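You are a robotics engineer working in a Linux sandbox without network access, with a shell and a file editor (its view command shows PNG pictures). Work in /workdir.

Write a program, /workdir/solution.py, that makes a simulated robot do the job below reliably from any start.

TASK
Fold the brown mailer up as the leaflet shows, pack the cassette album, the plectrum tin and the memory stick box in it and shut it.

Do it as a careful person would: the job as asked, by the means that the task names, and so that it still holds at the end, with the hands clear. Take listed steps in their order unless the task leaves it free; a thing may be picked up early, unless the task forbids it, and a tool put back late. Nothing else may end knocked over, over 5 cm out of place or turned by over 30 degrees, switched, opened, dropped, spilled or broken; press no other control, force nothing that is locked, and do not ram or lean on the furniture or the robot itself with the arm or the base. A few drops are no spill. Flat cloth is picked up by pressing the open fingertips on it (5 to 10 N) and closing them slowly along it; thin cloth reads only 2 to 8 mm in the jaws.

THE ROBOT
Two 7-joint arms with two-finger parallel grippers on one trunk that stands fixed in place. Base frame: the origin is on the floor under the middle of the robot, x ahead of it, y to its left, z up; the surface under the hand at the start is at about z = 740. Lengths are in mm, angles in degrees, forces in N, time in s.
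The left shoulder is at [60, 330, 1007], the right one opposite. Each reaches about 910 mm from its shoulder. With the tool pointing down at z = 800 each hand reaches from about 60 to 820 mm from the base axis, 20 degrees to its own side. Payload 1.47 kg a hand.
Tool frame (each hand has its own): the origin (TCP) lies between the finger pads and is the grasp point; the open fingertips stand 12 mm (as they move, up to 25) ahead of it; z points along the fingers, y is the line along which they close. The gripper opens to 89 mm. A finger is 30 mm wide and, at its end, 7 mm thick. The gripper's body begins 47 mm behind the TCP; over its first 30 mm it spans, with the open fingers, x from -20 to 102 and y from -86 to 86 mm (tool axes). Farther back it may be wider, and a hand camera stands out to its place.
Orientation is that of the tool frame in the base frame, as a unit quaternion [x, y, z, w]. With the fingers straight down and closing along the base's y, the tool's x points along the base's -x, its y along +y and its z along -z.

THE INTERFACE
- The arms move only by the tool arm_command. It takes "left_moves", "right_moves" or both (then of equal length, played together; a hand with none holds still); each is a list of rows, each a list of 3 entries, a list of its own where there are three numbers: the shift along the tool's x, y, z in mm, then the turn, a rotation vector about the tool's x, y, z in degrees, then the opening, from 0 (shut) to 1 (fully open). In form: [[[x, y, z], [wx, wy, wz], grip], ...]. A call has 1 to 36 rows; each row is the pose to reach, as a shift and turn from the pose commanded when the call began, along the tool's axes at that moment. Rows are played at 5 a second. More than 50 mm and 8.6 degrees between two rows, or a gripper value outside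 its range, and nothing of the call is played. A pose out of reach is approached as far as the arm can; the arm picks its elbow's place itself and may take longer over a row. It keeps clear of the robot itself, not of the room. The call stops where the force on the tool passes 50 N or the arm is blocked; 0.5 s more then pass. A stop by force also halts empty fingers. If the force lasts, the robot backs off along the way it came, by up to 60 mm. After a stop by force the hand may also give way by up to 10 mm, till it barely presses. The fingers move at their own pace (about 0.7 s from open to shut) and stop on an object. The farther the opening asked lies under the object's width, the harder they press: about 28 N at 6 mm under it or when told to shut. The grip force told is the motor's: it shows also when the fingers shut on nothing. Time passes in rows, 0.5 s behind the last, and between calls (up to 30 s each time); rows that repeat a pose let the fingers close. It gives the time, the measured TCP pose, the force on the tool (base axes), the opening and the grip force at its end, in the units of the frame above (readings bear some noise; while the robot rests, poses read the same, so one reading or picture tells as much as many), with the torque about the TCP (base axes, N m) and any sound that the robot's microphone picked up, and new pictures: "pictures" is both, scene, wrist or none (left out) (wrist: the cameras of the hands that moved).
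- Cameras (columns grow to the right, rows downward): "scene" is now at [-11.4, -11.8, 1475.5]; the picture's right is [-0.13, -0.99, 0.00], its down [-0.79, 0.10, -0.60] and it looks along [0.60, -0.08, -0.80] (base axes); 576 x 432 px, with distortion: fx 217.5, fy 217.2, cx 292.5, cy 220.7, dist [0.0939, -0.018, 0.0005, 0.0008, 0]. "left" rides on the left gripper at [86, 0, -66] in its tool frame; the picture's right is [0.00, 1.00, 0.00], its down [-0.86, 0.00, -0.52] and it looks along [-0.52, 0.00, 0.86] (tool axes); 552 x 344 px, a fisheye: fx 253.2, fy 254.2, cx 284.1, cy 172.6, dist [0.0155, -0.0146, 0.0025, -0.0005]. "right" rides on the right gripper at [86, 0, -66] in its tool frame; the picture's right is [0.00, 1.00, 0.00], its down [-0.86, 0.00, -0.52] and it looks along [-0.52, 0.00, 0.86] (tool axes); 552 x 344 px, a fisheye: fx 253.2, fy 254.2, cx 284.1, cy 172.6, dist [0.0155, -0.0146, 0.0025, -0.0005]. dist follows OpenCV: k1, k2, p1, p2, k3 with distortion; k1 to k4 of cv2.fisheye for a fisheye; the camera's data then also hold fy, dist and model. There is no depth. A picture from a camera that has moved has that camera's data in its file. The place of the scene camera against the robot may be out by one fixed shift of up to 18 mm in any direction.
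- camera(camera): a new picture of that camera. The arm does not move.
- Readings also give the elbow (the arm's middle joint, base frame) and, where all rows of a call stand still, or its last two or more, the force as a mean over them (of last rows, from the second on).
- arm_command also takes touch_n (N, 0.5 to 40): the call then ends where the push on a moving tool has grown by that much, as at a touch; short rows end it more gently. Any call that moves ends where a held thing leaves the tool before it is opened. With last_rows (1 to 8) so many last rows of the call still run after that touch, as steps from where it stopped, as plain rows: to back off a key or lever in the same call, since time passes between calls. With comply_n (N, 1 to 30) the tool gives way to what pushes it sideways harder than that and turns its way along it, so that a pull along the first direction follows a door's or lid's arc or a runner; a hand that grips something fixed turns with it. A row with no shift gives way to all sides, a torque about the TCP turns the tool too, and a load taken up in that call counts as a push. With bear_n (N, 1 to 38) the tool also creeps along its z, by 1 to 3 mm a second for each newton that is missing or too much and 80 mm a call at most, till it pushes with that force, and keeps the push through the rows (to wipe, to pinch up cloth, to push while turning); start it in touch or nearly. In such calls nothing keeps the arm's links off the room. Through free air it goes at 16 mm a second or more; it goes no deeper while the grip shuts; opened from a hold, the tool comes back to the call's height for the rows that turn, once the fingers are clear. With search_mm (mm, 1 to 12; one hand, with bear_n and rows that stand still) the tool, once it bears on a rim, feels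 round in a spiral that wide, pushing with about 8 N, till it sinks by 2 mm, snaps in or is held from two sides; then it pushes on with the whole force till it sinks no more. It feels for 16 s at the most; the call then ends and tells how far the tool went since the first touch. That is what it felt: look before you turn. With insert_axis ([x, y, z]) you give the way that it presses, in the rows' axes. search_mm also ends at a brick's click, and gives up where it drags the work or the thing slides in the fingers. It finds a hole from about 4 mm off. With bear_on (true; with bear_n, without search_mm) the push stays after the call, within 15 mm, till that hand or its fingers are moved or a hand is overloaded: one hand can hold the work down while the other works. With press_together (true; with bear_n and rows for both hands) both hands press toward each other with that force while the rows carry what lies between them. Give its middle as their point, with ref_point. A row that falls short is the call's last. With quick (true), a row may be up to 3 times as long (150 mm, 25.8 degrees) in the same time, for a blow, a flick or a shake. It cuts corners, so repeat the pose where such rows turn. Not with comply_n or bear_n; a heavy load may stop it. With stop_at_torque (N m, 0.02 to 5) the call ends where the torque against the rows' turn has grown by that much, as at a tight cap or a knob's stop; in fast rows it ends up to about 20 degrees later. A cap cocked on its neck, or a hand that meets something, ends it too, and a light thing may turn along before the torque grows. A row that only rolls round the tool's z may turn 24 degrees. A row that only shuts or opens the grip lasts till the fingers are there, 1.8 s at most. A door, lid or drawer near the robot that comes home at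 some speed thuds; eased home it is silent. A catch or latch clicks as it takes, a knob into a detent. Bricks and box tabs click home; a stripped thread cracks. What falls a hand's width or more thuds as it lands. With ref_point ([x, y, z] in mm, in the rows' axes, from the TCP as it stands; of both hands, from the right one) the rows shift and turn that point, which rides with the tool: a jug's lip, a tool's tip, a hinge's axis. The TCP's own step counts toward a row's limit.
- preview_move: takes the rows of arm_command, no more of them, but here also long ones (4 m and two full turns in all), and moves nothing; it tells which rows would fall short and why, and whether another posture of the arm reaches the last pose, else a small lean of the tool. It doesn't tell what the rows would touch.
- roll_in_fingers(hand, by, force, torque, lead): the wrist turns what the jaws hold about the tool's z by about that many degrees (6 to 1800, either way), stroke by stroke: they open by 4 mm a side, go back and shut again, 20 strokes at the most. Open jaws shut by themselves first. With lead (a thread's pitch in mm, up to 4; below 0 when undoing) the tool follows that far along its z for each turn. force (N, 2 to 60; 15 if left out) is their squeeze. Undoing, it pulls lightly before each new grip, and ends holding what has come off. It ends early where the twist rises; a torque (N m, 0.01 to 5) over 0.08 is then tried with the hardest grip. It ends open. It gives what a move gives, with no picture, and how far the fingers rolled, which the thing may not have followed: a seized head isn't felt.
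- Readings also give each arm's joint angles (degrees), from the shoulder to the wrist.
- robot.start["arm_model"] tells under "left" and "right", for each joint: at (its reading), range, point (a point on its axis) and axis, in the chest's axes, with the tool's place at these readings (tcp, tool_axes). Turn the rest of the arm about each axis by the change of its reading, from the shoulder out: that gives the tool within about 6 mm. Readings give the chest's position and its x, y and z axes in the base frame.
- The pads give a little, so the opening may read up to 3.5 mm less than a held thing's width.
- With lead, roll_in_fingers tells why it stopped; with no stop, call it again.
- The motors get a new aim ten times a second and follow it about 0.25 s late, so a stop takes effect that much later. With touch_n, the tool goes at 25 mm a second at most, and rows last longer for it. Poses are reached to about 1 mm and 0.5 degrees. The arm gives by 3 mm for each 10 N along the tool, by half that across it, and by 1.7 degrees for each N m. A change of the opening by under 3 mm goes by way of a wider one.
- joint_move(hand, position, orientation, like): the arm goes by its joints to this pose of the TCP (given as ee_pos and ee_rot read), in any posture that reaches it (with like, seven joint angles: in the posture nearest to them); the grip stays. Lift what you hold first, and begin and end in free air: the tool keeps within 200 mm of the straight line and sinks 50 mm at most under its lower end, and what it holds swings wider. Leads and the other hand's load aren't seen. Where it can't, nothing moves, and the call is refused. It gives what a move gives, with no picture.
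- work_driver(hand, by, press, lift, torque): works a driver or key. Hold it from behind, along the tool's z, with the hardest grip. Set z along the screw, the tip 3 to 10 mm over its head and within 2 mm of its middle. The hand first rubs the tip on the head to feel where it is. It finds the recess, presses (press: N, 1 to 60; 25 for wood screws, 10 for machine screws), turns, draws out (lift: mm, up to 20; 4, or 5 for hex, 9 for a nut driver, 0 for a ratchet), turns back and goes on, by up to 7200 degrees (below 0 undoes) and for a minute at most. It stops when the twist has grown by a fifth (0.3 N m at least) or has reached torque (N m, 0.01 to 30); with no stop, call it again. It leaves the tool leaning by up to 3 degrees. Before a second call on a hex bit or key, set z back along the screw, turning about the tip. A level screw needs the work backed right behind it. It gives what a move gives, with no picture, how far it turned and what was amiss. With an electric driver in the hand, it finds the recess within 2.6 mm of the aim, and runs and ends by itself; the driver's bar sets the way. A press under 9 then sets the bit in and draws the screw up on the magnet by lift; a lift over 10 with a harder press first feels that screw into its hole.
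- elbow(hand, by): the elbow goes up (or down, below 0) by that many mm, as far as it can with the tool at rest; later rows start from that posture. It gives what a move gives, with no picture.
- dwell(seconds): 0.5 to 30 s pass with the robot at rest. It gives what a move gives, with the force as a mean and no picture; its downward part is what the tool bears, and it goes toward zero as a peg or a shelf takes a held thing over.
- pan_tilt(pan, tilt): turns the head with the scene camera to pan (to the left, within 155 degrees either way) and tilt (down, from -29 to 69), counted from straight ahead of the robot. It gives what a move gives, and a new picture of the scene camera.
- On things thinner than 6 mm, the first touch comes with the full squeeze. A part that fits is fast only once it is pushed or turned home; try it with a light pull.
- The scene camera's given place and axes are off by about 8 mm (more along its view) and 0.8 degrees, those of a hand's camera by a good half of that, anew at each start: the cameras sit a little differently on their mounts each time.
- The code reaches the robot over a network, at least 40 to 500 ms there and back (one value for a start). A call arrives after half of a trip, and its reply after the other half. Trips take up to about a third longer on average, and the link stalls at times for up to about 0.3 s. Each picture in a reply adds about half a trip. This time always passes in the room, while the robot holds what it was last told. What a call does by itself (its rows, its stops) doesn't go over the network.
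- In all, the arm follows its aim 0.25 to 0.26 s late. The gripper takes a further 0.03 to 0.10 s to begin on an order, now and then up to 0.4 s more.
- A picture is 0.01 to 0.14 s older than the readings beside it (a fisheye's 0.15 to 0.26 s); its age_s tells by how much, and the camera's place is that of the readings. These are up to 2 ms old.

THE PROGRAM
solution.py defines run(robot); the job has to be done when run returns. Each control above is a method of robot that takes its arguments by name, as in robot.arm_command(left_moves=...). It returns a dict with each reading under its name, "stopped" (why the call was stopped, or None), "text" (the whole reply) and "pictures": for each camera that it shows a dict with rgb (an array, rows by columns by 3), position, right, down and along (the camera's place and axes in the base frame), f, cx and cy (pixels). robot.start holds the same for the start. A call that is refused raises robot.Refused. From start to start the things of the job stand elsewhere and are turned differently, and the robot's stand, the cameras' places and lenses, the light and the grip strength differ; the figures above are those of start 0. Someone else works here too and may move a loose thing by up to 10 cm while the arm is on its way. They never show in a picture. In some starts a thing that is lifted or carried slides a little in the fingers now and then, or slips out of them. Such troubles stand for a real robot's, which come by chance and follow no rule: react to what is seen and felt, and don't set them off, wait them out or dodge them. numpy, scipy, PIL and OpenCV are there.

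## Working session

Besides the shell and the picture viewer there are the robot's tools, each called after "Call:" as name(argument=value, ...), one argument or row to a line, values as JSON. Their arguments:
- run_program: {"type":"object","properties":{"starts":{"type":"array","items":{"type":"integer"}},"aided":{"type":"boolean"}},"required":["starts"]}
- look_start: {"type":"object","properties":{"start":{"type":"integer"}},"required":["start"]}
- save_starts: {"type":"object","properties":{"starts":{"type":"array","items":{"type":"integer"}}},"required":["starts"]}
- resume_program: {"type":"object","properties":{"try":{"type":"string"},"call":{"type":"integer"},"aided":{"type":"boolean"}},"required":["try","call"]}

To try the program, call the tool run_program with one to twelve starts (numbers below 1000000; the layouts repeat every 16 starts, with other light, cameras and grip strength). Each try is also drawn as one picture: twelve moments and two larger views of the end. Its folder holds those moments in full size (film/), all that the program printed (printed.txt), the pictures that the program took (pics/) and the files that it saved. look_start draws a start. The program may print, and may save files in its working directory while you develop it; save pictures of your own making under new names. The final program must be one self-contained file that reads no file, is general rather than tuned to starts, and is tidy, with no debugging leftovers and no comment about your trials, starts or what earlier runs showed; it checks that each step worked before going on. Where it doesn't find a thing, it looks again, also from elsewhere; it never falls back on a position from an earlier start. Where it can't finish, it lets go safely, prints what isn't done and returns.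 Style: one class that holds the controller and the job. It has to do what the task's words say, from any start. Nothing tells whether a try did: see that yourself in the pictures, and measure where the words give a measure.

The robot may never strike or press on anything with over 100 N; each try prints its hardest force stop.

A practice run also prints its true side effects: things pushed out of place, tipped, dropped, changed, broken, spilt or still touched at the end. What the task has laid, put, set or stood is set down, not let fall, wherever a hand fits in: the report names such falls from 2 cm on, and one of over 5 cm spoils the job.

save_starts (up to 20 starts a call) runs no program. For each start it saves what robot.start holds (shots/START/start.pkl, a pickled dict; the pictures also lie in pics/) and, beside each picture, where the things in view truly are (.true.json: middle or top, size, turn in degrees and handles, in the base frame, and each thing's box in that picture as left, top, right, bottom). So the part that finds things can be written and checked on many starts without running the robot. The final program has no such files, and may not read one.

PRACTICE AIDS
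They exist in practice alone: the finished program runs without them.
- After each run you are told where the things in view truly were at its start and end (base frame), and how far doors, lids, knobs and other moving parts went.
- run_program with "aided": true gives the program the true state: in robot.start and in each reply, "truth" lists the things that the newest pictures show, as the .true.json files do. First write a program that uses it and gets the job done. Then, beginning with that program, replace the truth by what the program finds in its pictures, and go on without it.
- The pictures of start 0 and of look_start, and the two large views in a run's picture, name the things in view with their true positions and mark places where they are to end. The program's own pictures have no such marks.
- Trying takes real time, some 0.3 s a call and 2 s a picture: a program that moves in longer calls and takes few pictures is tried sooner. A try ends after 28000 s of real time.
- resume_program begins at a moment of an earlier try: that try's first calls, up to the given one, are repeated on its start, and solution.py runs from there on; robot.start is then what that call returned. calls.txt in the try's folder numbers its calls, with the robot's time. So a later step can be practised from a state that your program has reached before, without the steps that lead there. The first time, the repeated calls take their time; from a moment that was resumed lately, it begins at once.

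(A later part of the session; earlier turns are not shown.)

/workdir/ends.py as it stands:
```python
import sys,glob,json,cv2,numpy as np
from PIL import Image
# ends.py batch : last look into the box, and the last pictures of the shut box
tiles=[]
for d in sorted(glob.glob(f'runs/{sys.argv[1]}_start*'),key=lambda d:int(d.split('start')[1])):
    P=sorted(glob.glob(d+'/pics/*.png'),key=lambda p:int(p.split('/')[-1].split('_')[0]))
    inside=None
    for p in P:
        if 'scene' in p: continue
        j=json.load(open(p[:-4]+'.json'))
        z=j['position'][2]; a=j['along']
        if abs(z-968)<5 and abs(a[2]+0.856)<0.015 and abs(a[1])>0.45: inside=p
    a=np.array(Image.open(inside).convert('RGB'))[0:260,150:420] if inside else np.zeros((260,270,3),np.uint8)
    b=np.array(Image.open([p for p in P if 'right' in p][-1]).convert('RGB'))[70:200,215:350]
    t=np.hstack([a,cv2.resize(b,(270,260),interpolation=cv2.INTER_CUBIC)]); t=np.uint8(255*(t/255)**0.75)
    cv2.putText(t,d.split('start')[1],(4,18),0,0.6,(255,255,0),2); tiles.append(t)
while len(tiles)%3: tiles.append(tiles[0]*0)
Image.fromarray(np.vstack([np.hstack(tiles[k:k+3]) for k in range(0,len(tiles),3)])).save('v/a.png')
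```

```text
truly, at the start (base frame, mm): brown mailer middle [350.0, 21.0, 741.0], turned -108.0 degrees; cassette album middle [579.0, 330.0, 774.0], turned -32.0 degrees; brown mailer inside top [354.0, 19.0, 743.0], turned -108.0 degrees; plectrum tin middle [633.0, -265.0, 748.0], turned -140.0 degrees; memory stick box middle [424.0, -240.0, 748.0], turned 9.0 degrees; brown mailer left inner wall middle [415.0, 217.0, 741.0], turned to 0.0 degrees (shut 90.0, open 0.0); brown mailer left wall top middle [403.0, 179.0, 741.0], turned to 0.0 degrees (shut 90.0, open 0.0); brown mailer left outer wall middle [390.0, 140.0, 741.0], turned to -0.0 degrees (shut 90.0, open 0.0); brown mailer left back ear middle [473.0, 96.0, 741.0], turned to 0.0 degrees (shut 90.0, open 0.0); brown mailer left lid wing middle [560.0, 62.0, 741.0], turned to 0.0 degrees (shut 90.0, open 0.0); brown mailer left front ear middle [297.0, 154.0, 741.0], turned to -0.0 degrees (shut 90.0, open 0.0); brown mailer right back ear middle [404.0, -113.0, 741.0], turned to 0.0 degrees (shut 90.0, open 0.0); brown mailer right lid wing middle [494.0, -137.0, 741.0], turned to 0.0 degrees (shut 90.0, open 0.0); brown mailer back wall middle [440.0, -9.0, 741.0], turned to -0.0 degrees (shut 90.0, open 0.0); brown mailer right inner wall middle [286.0, -176.0, 741.0], turned to 0.0 degrees (shut 90.0, open 0.0); brown mailer right wall top middle [298.0, -138.0, 741.0], turned to 0.0 degrees (shut 90.0, open 0.0)
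truly, at the end (base frame, mm): brown mailer left wall top middle [416.0, 151.0, 816.0], turned to 93.6 degrees (shut 90.0, open 0.0); brown mailer right wall top middle [404.0, -19.0, 816.0], turned to 93.3 degrees (shut 90.0, open 0.0); brown mailer left outer wall middle [416.0, 154.0, 779.0], turned to 89.7 degrees (shut 90.0, open 0.0); brown mailer right outer wall middle [404.0, -23.0, 779.0], turned to 89.7 degrees (shut 90.0, open 0.0); brown mailer left inner wall middle [416.0, 147.0, 779.0], turned to 85.9 degrees (shut 90.0, open 0.0); green-dot piano key middle [370.0, -341.0, 748.0], turned -88.0 degrees; brown mailer lid middle [412.0, 65.0, 814.0], turned to 92.2 degrees (shut 90.0, open 0.0); black piano key middle [390.0, -392.0, 753.0], turned -89.0 degrees; microphone body middle [620.0, 490.0, 799.0], turned -90.0 degrees; yellow-dot piano key middle [540.0, -348.0, 748.0], turned -90.0 degrees; microphone cradle middle [550.0, 540.0, 763.0], turned -90.0 degrees; brown mailer front wall middle [354.0, 70.0, 779.0], turned to 90.2 degrees (shut 90.0, open 0.0); red-dot piano key middle [370.0, -447.0, 748.0], turned -92.0 degrees; black piano key middle [560.0, -403.0, 753.0], turned -92.0 degrees; mesh grille middle [635.0, 560.0, 766.0], turned -90.0 degrees; purple-dot piano key middle [540.0, -450.0, 748.0], turned -88.0 degrees
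truly, parts that move: brown mailer left inner wall turns from 90 (shut) to 0 (open) degrees: 0 at the start, -0.1 to 121.4 on the way, 85.9 at the end; brown mailer left wall top turns from 90 (shut) to 0 (open) degrees: 0 at the start, 0 to 94.5 on the way, 93.6 at the end; brown mailer left outer wall turns from 90 (shut) to 0 (open) degrees: -0 at the start, -0.3 to 90.4 on the way, 89.7 at the end; brown mailer left back ear turns from 90 (shut) to 0 (open) degrees: 0 at the start, -67.7 to 143.8 on the way, 89.5 at the end; brown mailer left lid wing turns from 90 (shut) to 0 (open) degrees: 0 at the start, 0 to 164.3 on the way, 90.3 at the end; brown mailer left front ear turns from 90 (shut) to 0 (open) degrees: -0 at the start, -27.8 to 143.3 on the way, 89.5 at the end; brown mailer right back ear turns from 90 (shut) to 0 (open) degrees: 0 at the start, -69.2 to 144.8 on the way, 89.5 at the end; brown mailer right lid wing turns from 90 (shut) to 0 (open) degrees: 0 at the start, 0 to 163.3 on the way, 92.9 at the end
The mailer is folded, packed and shut.

start 70: the program ran to its end; ended at 1480 s after 650 calls; force stops 0; side effects: none; picture: runs/103_start70/film.png
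truly, at the start (base frame, mm): brown mailer middle [539.0, 29.0, 741.0], turned -102.0 degrees; cassette album middle [694.0, 200.0, 774.0], turned -29.0 degrees; brown mailer inside top [543.0, 28.0, 743.0], turned -102.0 degrees; plectrum tin middle [468.0, -345.0, 748.0], turned 103.0 degrees; memory stick box middle [675.0, -238.0, 748.0], turned 62.0 degrees; green-dot piano key middle [470.0, -440.0, 748.0], turned -88.0 degrees; brown mailer right inner wall middle [495.0, -174.0, 741.0], turned to 0.0 degrees (shut 90.0, open 0.0); brown mailer right wall top middle [503.0, -134.0, 741.0], turned to 0.0 degrees (shut 90.0, open 0.0); black piano key middle [490.0, -492.0, 753.0], turned -89.0 degrees; brown mailer left front ear middle [471.0, 156.0, 741.0], turned to -0.0 degrees (shut 90.0, open 0.0); yellow-dot piano key middle [640.0, -448.0, 748.0], turned -90.0 degrees; brown mailer right outer wall middle [512.0, -94.0, 741.0], turned to -0.0 degrees (shut 90.0, open 0.0); brown mailer front wall middle [447.0, 49.0, 741.0], turned to -0.0 degrees (shut 90.0, open 0.0); brown mailer left outer wall middle [565.0, 152.0, 741.0], turned to -0.0 degrees (shut 90.0, open 0.0); brown mailer left wall top middle [574.0, 192.0, 741.0], turned to 0.0 degrees (shut 90.0, open 0.0); red-dot piano key middle [470.0, -547.0, 748.0], turned -92.0 degrees
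truly, at the end (base frame, mm): brown mailer right wall top middle [460.0, -95.0, 816.0], turned to 93.7 degrees (shut 90.0, open 0.0); brown mailer left wall top middle [478.0, 74.0, 816.0], turned to 93.5 degrees (shut 90.0, open 0.0); brown mailer right outer wall middle [460.0, -99.0, 779.0], turned to 89.7 degrees (shut 90.0, open 0.0); brown mailer left outer wall middle [478.0, 78.0, 779.0], turned to 89.7 degrees (shut 90.0, open 0.0); brown mailer left lid wing middle [479.0, 66.0, 786.0], turned to 90.0 degrees (shut 90.0, open 0.0); brown mailer right inner wall middle [461.0, -91.0, 779.0], turned to 85.7 degrees (shut 90.0, open 0.0); brown mailer left inner wall middle [477.0, 70.0, 779.0], turned to 86.0 degrees (shut 90.0, open 0.0); green-dot piano key middle [470.0, -440.0, 748.0], turned -88.0 degrees; brown mailer lid middle [469.0, -11.0, 814.0], turned to 91.3 degrees (shut 90.0, open 0.0); microphone body middle [720.0, 390.0, 799.0], turned -90.0 degrees; black piano key middle [490.0, -492.0, 753.0], turned -89.0 degrees; microphone cradle middle [650.0, 440.0, 763.0], turned -90.0 degrees; brown mailer front wall middle [412.0, -5.0, 779.0], turned to 89.3 degrees (shut 90.0, open 0.0); yellow-dot piano key middle [640.0, -448.0, 748.0], turned -90.0 degrees; red-dot piano key middle [470.0, -547.0, 748.0], turned -92.0 degrees; mesh grille middle [735.0, 460.0, 766.0], turned -90.0 degrees
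truly, parts that move: brown mailer right inner wall turns from 90 (shut) to 0 (open) degrees: 0 at the start, -0.1 to 121.9 on the way, 85.7 at the end; brown mailer right wall top turns from 90 (shut) to 0 (open) degrees: 0 at the start, 0 to 94.6 on the way, 93.7 at the end; brown mailer left front ear turns from 90 (shut) to 0 (open) degrees: -0 at the start, -27.8 to 144.1 on the way, 89.5 at the end; brown mailer right outer wall turns from 90 (shut) to 0 (open) degrees: -0 at the start, -0.3 to 90.4 on the way, 89.7 at the end; brown mailer front wall turns from 90 (shut) to 0 (open) degrees: -0 at the start, -0 to 148.5 on the way, 89.3 at the end; brown mailer left outer wall turns from 90 (shut) to 0 (open) degrees: -0 at the start, -0.2 to 90.3 on the way, 89.7 at the end; brown mailer left wall top turns from 90 (shut) to 0 (open) degrees: 0 at the start, 0 to 94.4 on the way, 93.5 at the end; brown mailer left inner wall turns from 90 (shut) to 0 (open) degrees: 0 at the start, -0.1 to 120.3 on the way, 86 at the end
The mailer is folded, packed and shut.

start 73: the program ran to its end; ended at 1262 s after 669 calls; force stops 0; side effects: none; picture: runs/103_start73/film.png
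truly, at the start (base frame, mm): brown mailer middle [604.0, -122.0, 741.0], turned -39.0 degrees; cassette album middle [693.0, 179.0, 774.0], turned 1.0 degrees; brown mailer inside top [607.0, -119.0, 743.0], turned -39.0 degrees; plectrum tin middle [527.0, -392.0, 748.0], turned 69.0 degrees; memory stick box middle [356.0, -375.0, 748.0], turned 15.0 degrees; brown mailer left inner wall middle [442.0, 7.0, 741.0], turned to 0.0 degrees (shut 90.0, open 0.0); brown mailer left wall top middle [474.0, -18.0, 741.0], turned to 0.0 degrees (shut 90.0, open 0.0); brown mailer left outer wall middle [506.0, -44.0, 741.0], turned to -0.0 degrees (shut 90.0, open 0.0); brown mailer left back ear middle [576.0, 19.0, 741.0], turned to 0.0 degrees (shut 90.0, open 0.0); brown mailer left front ear middle [460.0, -126.0, 741.0], turned to -0.0 degrees (shut 90.0, open 0.0); brown mailer left lid wing middle [638.0, 88.0, 741.0], turned to 0.0 degrees (shut 90.0, open 0.0); green-dot piano key middle [420.0, -490.0, 748.0], turned -88.0 degrees; brown mailer back wall middle [663.0, -49.0, 741.0], turned to -0.0 degrees (shut 90.0, open 0.0); black piano key middle [440.0, -542.0, 753.0], turned -89.0 degrees; brown mailer front wall middle [546.0, -196.0, 741.0], turned to 0.0 degrees (shut 90.0, open 0.0); yellow-dot piano key middle [590.0, -498.0, 748.0], turned -90.0 degrees
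truly, at the end (base frame, mm): brown mailer left wall top middle [453.0, 35.0, 816.0], turned to 93.8 degrees (shut 90.0, open 0.0); brown mailer right wall top middle [459.0, -136.0, 816.0], turned to 93.1 degrees (shut 90.0, open 0.0); brown mailer left outer wall middle [452.0, 38.0, 779.0], turned to 89.7 degrees (shut 90.0, open 0.0); brown mailer left lid wing middle [455.0, 25.0, 786.0], turned to 92.0 degrees (shut 90.0, open 0.0); brown mailer right outer wall middle [459.0, -139.0, 779.0], turned to 89.7 degrees (shut 90.0, open 0.0); brown mailer left inner wall middle [453.0, 31.0, 779.0], turned to 85.6 degrees (shut 90.0, open 0.0); brown mailer right inner wall middle [459.0, -132.0, 779.0], turned to 86.3 degrees (shut 90.0, open 0.0); brown mailer lid middle [456.0, -51.0, 814.0], turned to 91.3 degrees (shut 90.0, open 0.0); green-dot piano key middle [420.0, -490.0, 748.0], turned -88.0 degrees; microphone body middle [670.0, 340.0, 799.0], turned -90.0 degrees; microphone cradle middle [600.0, 390.0, 763.0], turned -90.0 degrees; yellow-dot piano key middle [590.0, -498.0, 748.0], turned -90.0 degrees; black piano key middle [440.0, -542.0, 753.0], turned -89.0 degrees; brown mailer front wall middle [399.0, -53.0, 779.0], turned to 89.3 degrees (shut 90.0, open 0.0); black piano key middle [610.0, -553.0, 753.0], turned -92.0 degrees; mesh grille middle [685.0, 410.0, 766.0], turned -90.0 degrees
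truly, parts that move: brown mailer left inner wall turns from 90 (shut) to 0 (open) degrees: 0 at the start, 0 to 123.3 on the way, 85.6 at the end; brown mailer left wall top turns from 90 (shut) to 0 (open) degrees: 0 at the start, -0.4 to 94.6 on the way, 93.8 at the end; brown mailer left outer wall turns from 90 (shut) to 0 (open) degrees: -0 at the start, -0.3 to 90.4 on the way, 89.7 at the end; brown mailer left back ear turns from 90 (shut) to 0 (open) degrees: 0 at the start, -66.8 to 142.5 on the way, 89.5 at the end; brown mailer left front ear turns from 90 (shut) to 0 (open) degrees: -0 at the start, -27.8 to 141.3 on the way, 89.5 at the end; brown mailer left lid wing turns from 90 (shut) to 0 (open) degrees: 0 at the start, 0 to 164.8 on the way, 92 at the end; brown mailer back wall turns from 90 (shut) to 0 (open) degrees: -0 at the start, -0.1 to 157.8 on the way, 91 at the end; brown mailer front wall turns from 90 (shut) to 0 (open) degrees: 0 at the start, 0 to 148.4 on the way, 89.3 at the end
The mailer is folded, packed and shut.

start 74: the program ran to its end; ended at 1286 s after 688 calls; force stops 0; side effects: none; picture: runs/103_start74/film.png
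truly, at the start (base frame, mm): brown mailer middle [539.0, 55.0, 741.0], turned -124.0 degrees; cassette album middle [699.0, 277.0, 774.0], turned -21.0 degrees; brown mailer inside top [542.0, 53.0, 743.0], turned -124.0 degrees; plectrum tin middle [468.0, -276.0, 748.0], turned 135.0 degrees; memory stick box middle [604.0, -242.0, 748.0], turned 58.0 degrees; brown mailer right inner wall middle [424.0, -117.0, 741.0], turned to 0.0 degrees (shut 90.0, open 0.0); brown mailer right wall top middle [446.0, -84.0, 741.0], turned to 0.0 degrees (shut 90.0, open 0.0); brown mailer right back ear middle [555.0, -88.0, 741.0], turned to 0.0 degrees (shut 90.0, open 0.0); brown mailer right outer wall middle [469.0, -50.0, 741.0], turned to -0.0 degrees (shut 90.0, open 0.0); brown mailer right lid wing middle [635.0, -136.0, 741.0], turned to 0.0 degrees (shut 90.0, open 0.0); green-dot piano key middle [470.0, -390.0, 748.0], turned -88.0 degrees; brown mailer right front ear middle [401.0, 15.0, 741.0], turned to -0.0 degrees (shut 90.0, open 0.0); brown mailer back wall middle [617.0, 2.0, 741.0], turned to -0.0 degrees (shut 90.0, open 0.0); brown mailer front wall middle [461.0, 107.0, 741.0], turned to -0.0 degrees (shut 90.0, open 0.0); brown mailer lid middle [694.0, -49.0, 741.0], turned to -0.0 degrees (shut 90.0, open 0.0); black piano key middle [490.0, -442.0, 753.0], turned -89.0 degrees
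truly, at the end (base frame, mm): brown mailer right wall top middle [459.0, -28.0, 816.0], turned to 93.9 degrees (shut 90.0, open 0.0); brown mailer left wall top middle [473.0, 142.0, 816.0], turned to 93.3 degrees (shut 90.0, open 0.0); brown mailer right outer wall middle [458.0, -31.0, 779.0], turned to 89.7 degrees (shut 90.0, open 0.0); brown mailer left outer wall middle [473.0, 145.0, 779.0], turned to 89.7 degrees (shut 90.0, open 0.0); brown mailer right inner wall middle [459.0, -24.0, 779.0], turned to 85.6 degrees (shut 90.0, open 0.0); brown mailer left inner wall middle [473.0, 138.0, 779.0], turned to 86.1 degrees (shut 90.0, open 0.0); brown mailer lid middle [466.0, 57.0, 814.0], turned to 91.3 degrees (shut 90.0, open 0.0); green-dot piano key middle [470.0, -390.0, 748.0], turned -88.0 degrees; microphone body middle [720.0, 440.0, 799.0], turned -90.0 degrees; microphone cradle middle [650.0, 490.0, 763.0], turned -90.0 degrees; brown mailer front wall middle [409.0, 62.0, 779.0], turned to 89.3 degrees (shut 90.0, open 0.0); black piano key middle [490.0, -442.0, 753.0], turned -89.0 degrees; yellow-dot piano key middle [640.0, -398.0, 748.0], turned -90.0 degrees; mesh grille middle [735.0, 510.0, 766.0], turned -90.0 degrees; red-dot piano key middle [470.0, -497.0, 748.0], turned -92.0 degrees; black piano key middle [660.0, -453.0, 753.0], turned -92.0 degrees
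truly, parts that move: brown mailer right inner wall turns from 90 (shut) to 0 (open) degrees: 0 at the start, -0.1 to 110.1 on the way, 85.6 at the end; brown mailer right wall top turns from 90 (shut) to 0 (open) degrees: 0 at the start, 0 to 94.8 on the way, 93.9 at the end; brown mailer right back ear turns from 90 (shut) to 0 (open) degrees: 0 at the start, -69.2 to 148.5 on the way, 89.5 at the end; brown mailer right outer wall turns from 90 (shut) to 0 (open) degrees: -0 at the start, -1.3 to 90.3 on the way, 89.7 at the end; brown mailer right lid wing turns from 90 (shut) to 0 (open) degrees: 0 at the start, 0 to 162.6 on the way, 92.4 at the end; brown mailer right front ear turns from 90 (shut) to 0 (open) degrees: -0 at the start, -27.8 to 136.5 on the way, 89.5 at the end; brown mailer back wall turns from 90 (shut) to 0 (open) degrees: -0 at the start, -0.1 to 158.5 on the way, 91 at the end; brown mailer front wall turns from 90 (shut) to 0 (open) degrees: -0 at the start, -0 to 148.5 on the way, 89.3 at the end
The mailer is folded, packed and shut.
```

```bash
cd /workdir; python3 ends.py 103; cmp solution.py runs/103_start74/solution.py && echo "solution.py is the tested file"; cat runs/103_start*/printed.txt | sort | uniq -c; grep -n "#" solution.py | cut -c1-150; grep -n "^class\|^import\|^from" solution.py
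```

```text
solution.py is the tested file
     12 The mailer is folded, packed and shut.
19:HAND = {1: 'right', -1: 'left'}          # the hand that works on each side
21:OPEN = 89.0                              # widest opening of the jaws
22:ALOFT = 105.0                            # height at which things are carried
23:CARD = 3.0                               # thickness of the card
24:MID = CARD / 2                           # the creases lie in its middle
25:WALL = 75.0                              # height of the walls
26:HALF_DEPTH = 56.5                        # creases of the front and back wall
27:CELL = 4.0                               # size of a cell in maps of the table
30:SET_TIME = 5.0                           # a crease held this long keeps more of its fold
31:SURE = 0.28                              # the least quality of a thing's outline that is believed
32:SHOWING = 750.0                          # the least area of a thing's colour that shows in the box, in mm2
33:BROWN = np.array([149, 118, 83])         # the card's colour in plain light
34:DARK = 3.9                               # log brightness under which the grippers lie
35:# How far out from the middle the knuckles pass low over the table, along v.
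38:# A way in which a thing rests: its size, its printed top face, its place in the
39:# box (u, v, turn, w), the leans of the hand that may take it, and how far behind
40:# that place it comes down until it is past the tin's top.
42:# A way to take a thing: the hand, its pose in the thing's frame, and the thing's pose in the box.
224:        self.frame = level(380, 0, -90, 740)     # the mailer's frame in the base frame
227:        self.folds = defaultdict(float)  # fold angles as last seen
228:        self.clear = 210.0               # fingertip height for travel
229:        self.holding = set()             # the hands that press on the mailer
230:        self.carried = None              # the hand that holds a thing, and the thing's width
231:        self.tried = Counter()           # how often each kind of grasp has been tried
232:        self.seated = set()              # the sides whose tabs have clicked home
233:        self.clicks = 0                  # clicks heard so far
235:    # ------------------------------------------------------------ kinematics
286:    # ---------------------------------------------------------------- motion
478:    # ---------------------------------------------------------------- seeing
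641:    # ------------------------------------------------------------- the table
789:    # --------------------------------------------------------------- folding
1061:    # ---------------------------------------------------- finding the things
1128:    # --------------------------------------------------------------- packing
1300:    # --------------------------------------------------------------- closing
1431:    # --------------------------------------------------------------- the job
7:from collections import Counter, defaultdict, namedtuple
8:from functools import partial
9:from itertools import product
11:import cv2
12:import numpy as np
13:from scipy.ndimage import binary_dilation, binary_erosion, binary_opening
14:from scipy.optimize import least_squares
15:from scipy.spatial import cKDTree
16:from scipy.spatial.transform import Rotation
51:class Mishap(Exception):
214:class MailerJob:
```

View /workdir/v/a.png

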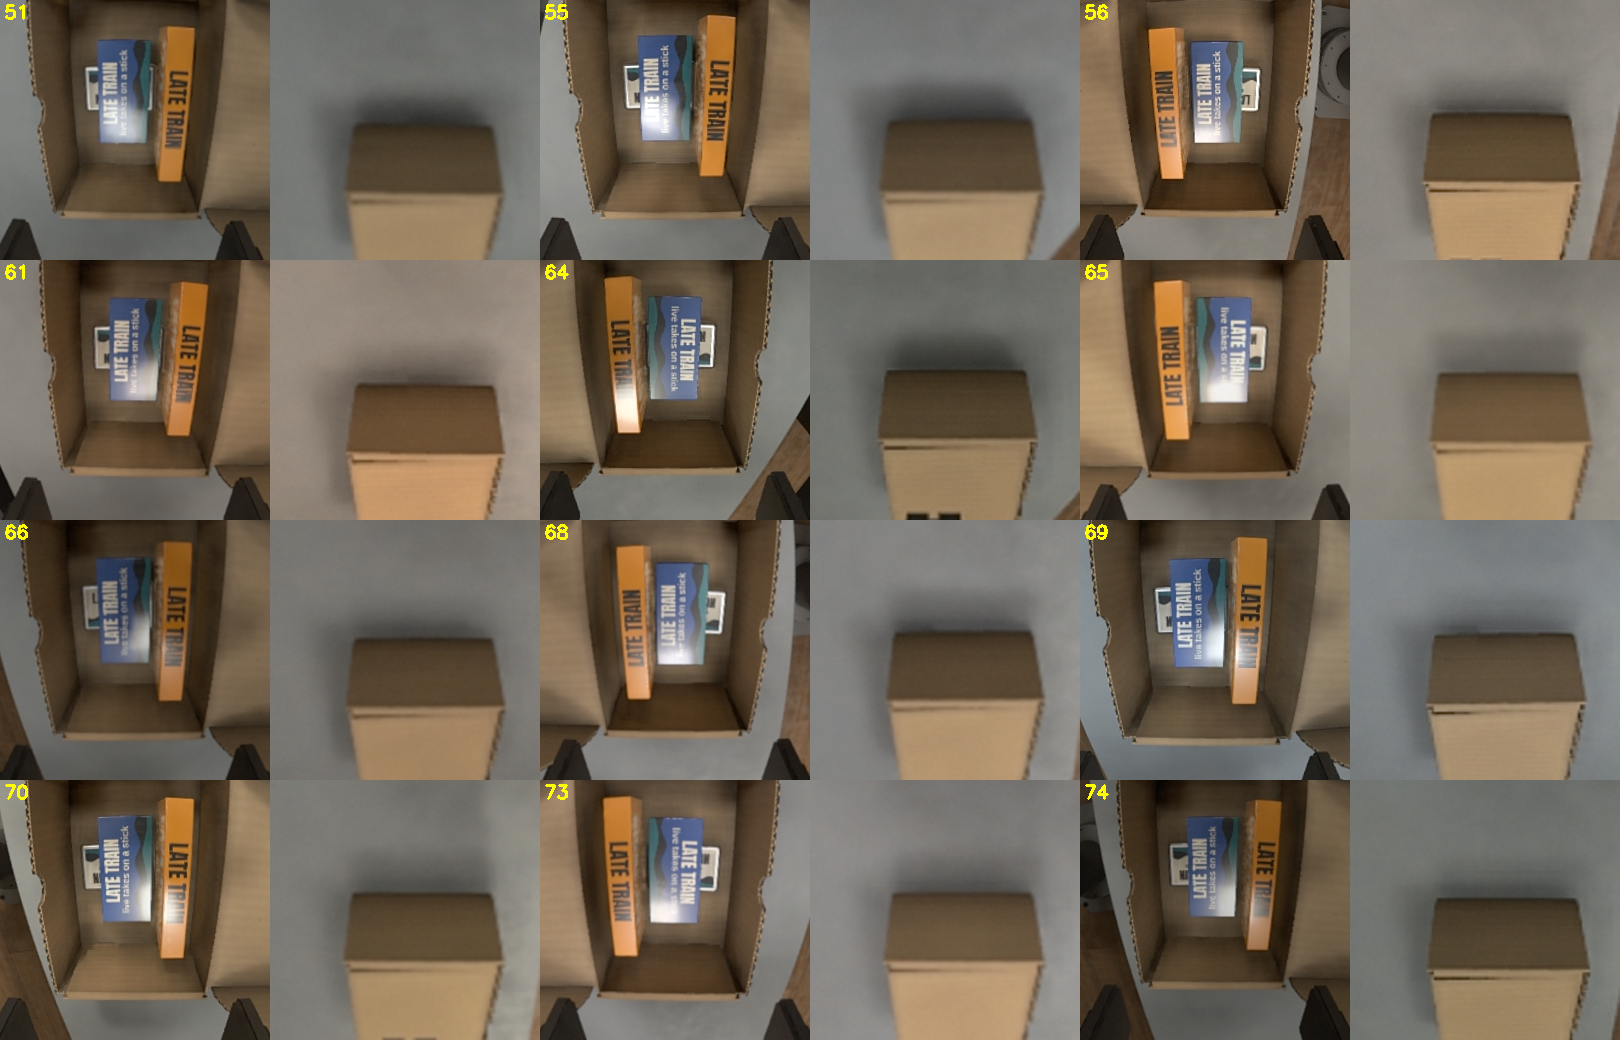

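View /workdir/runs/103_start64/film.png

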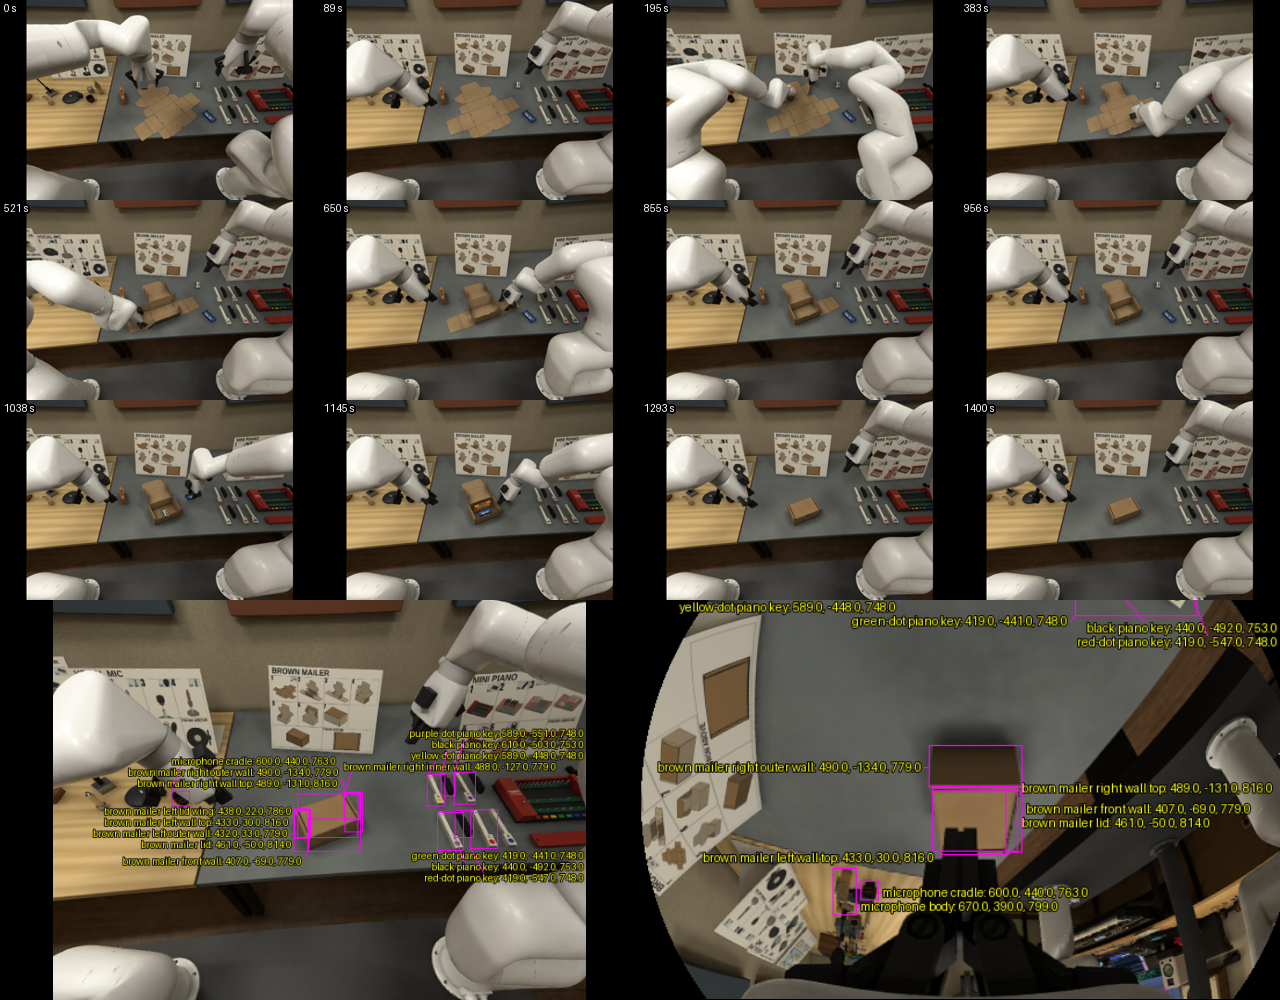

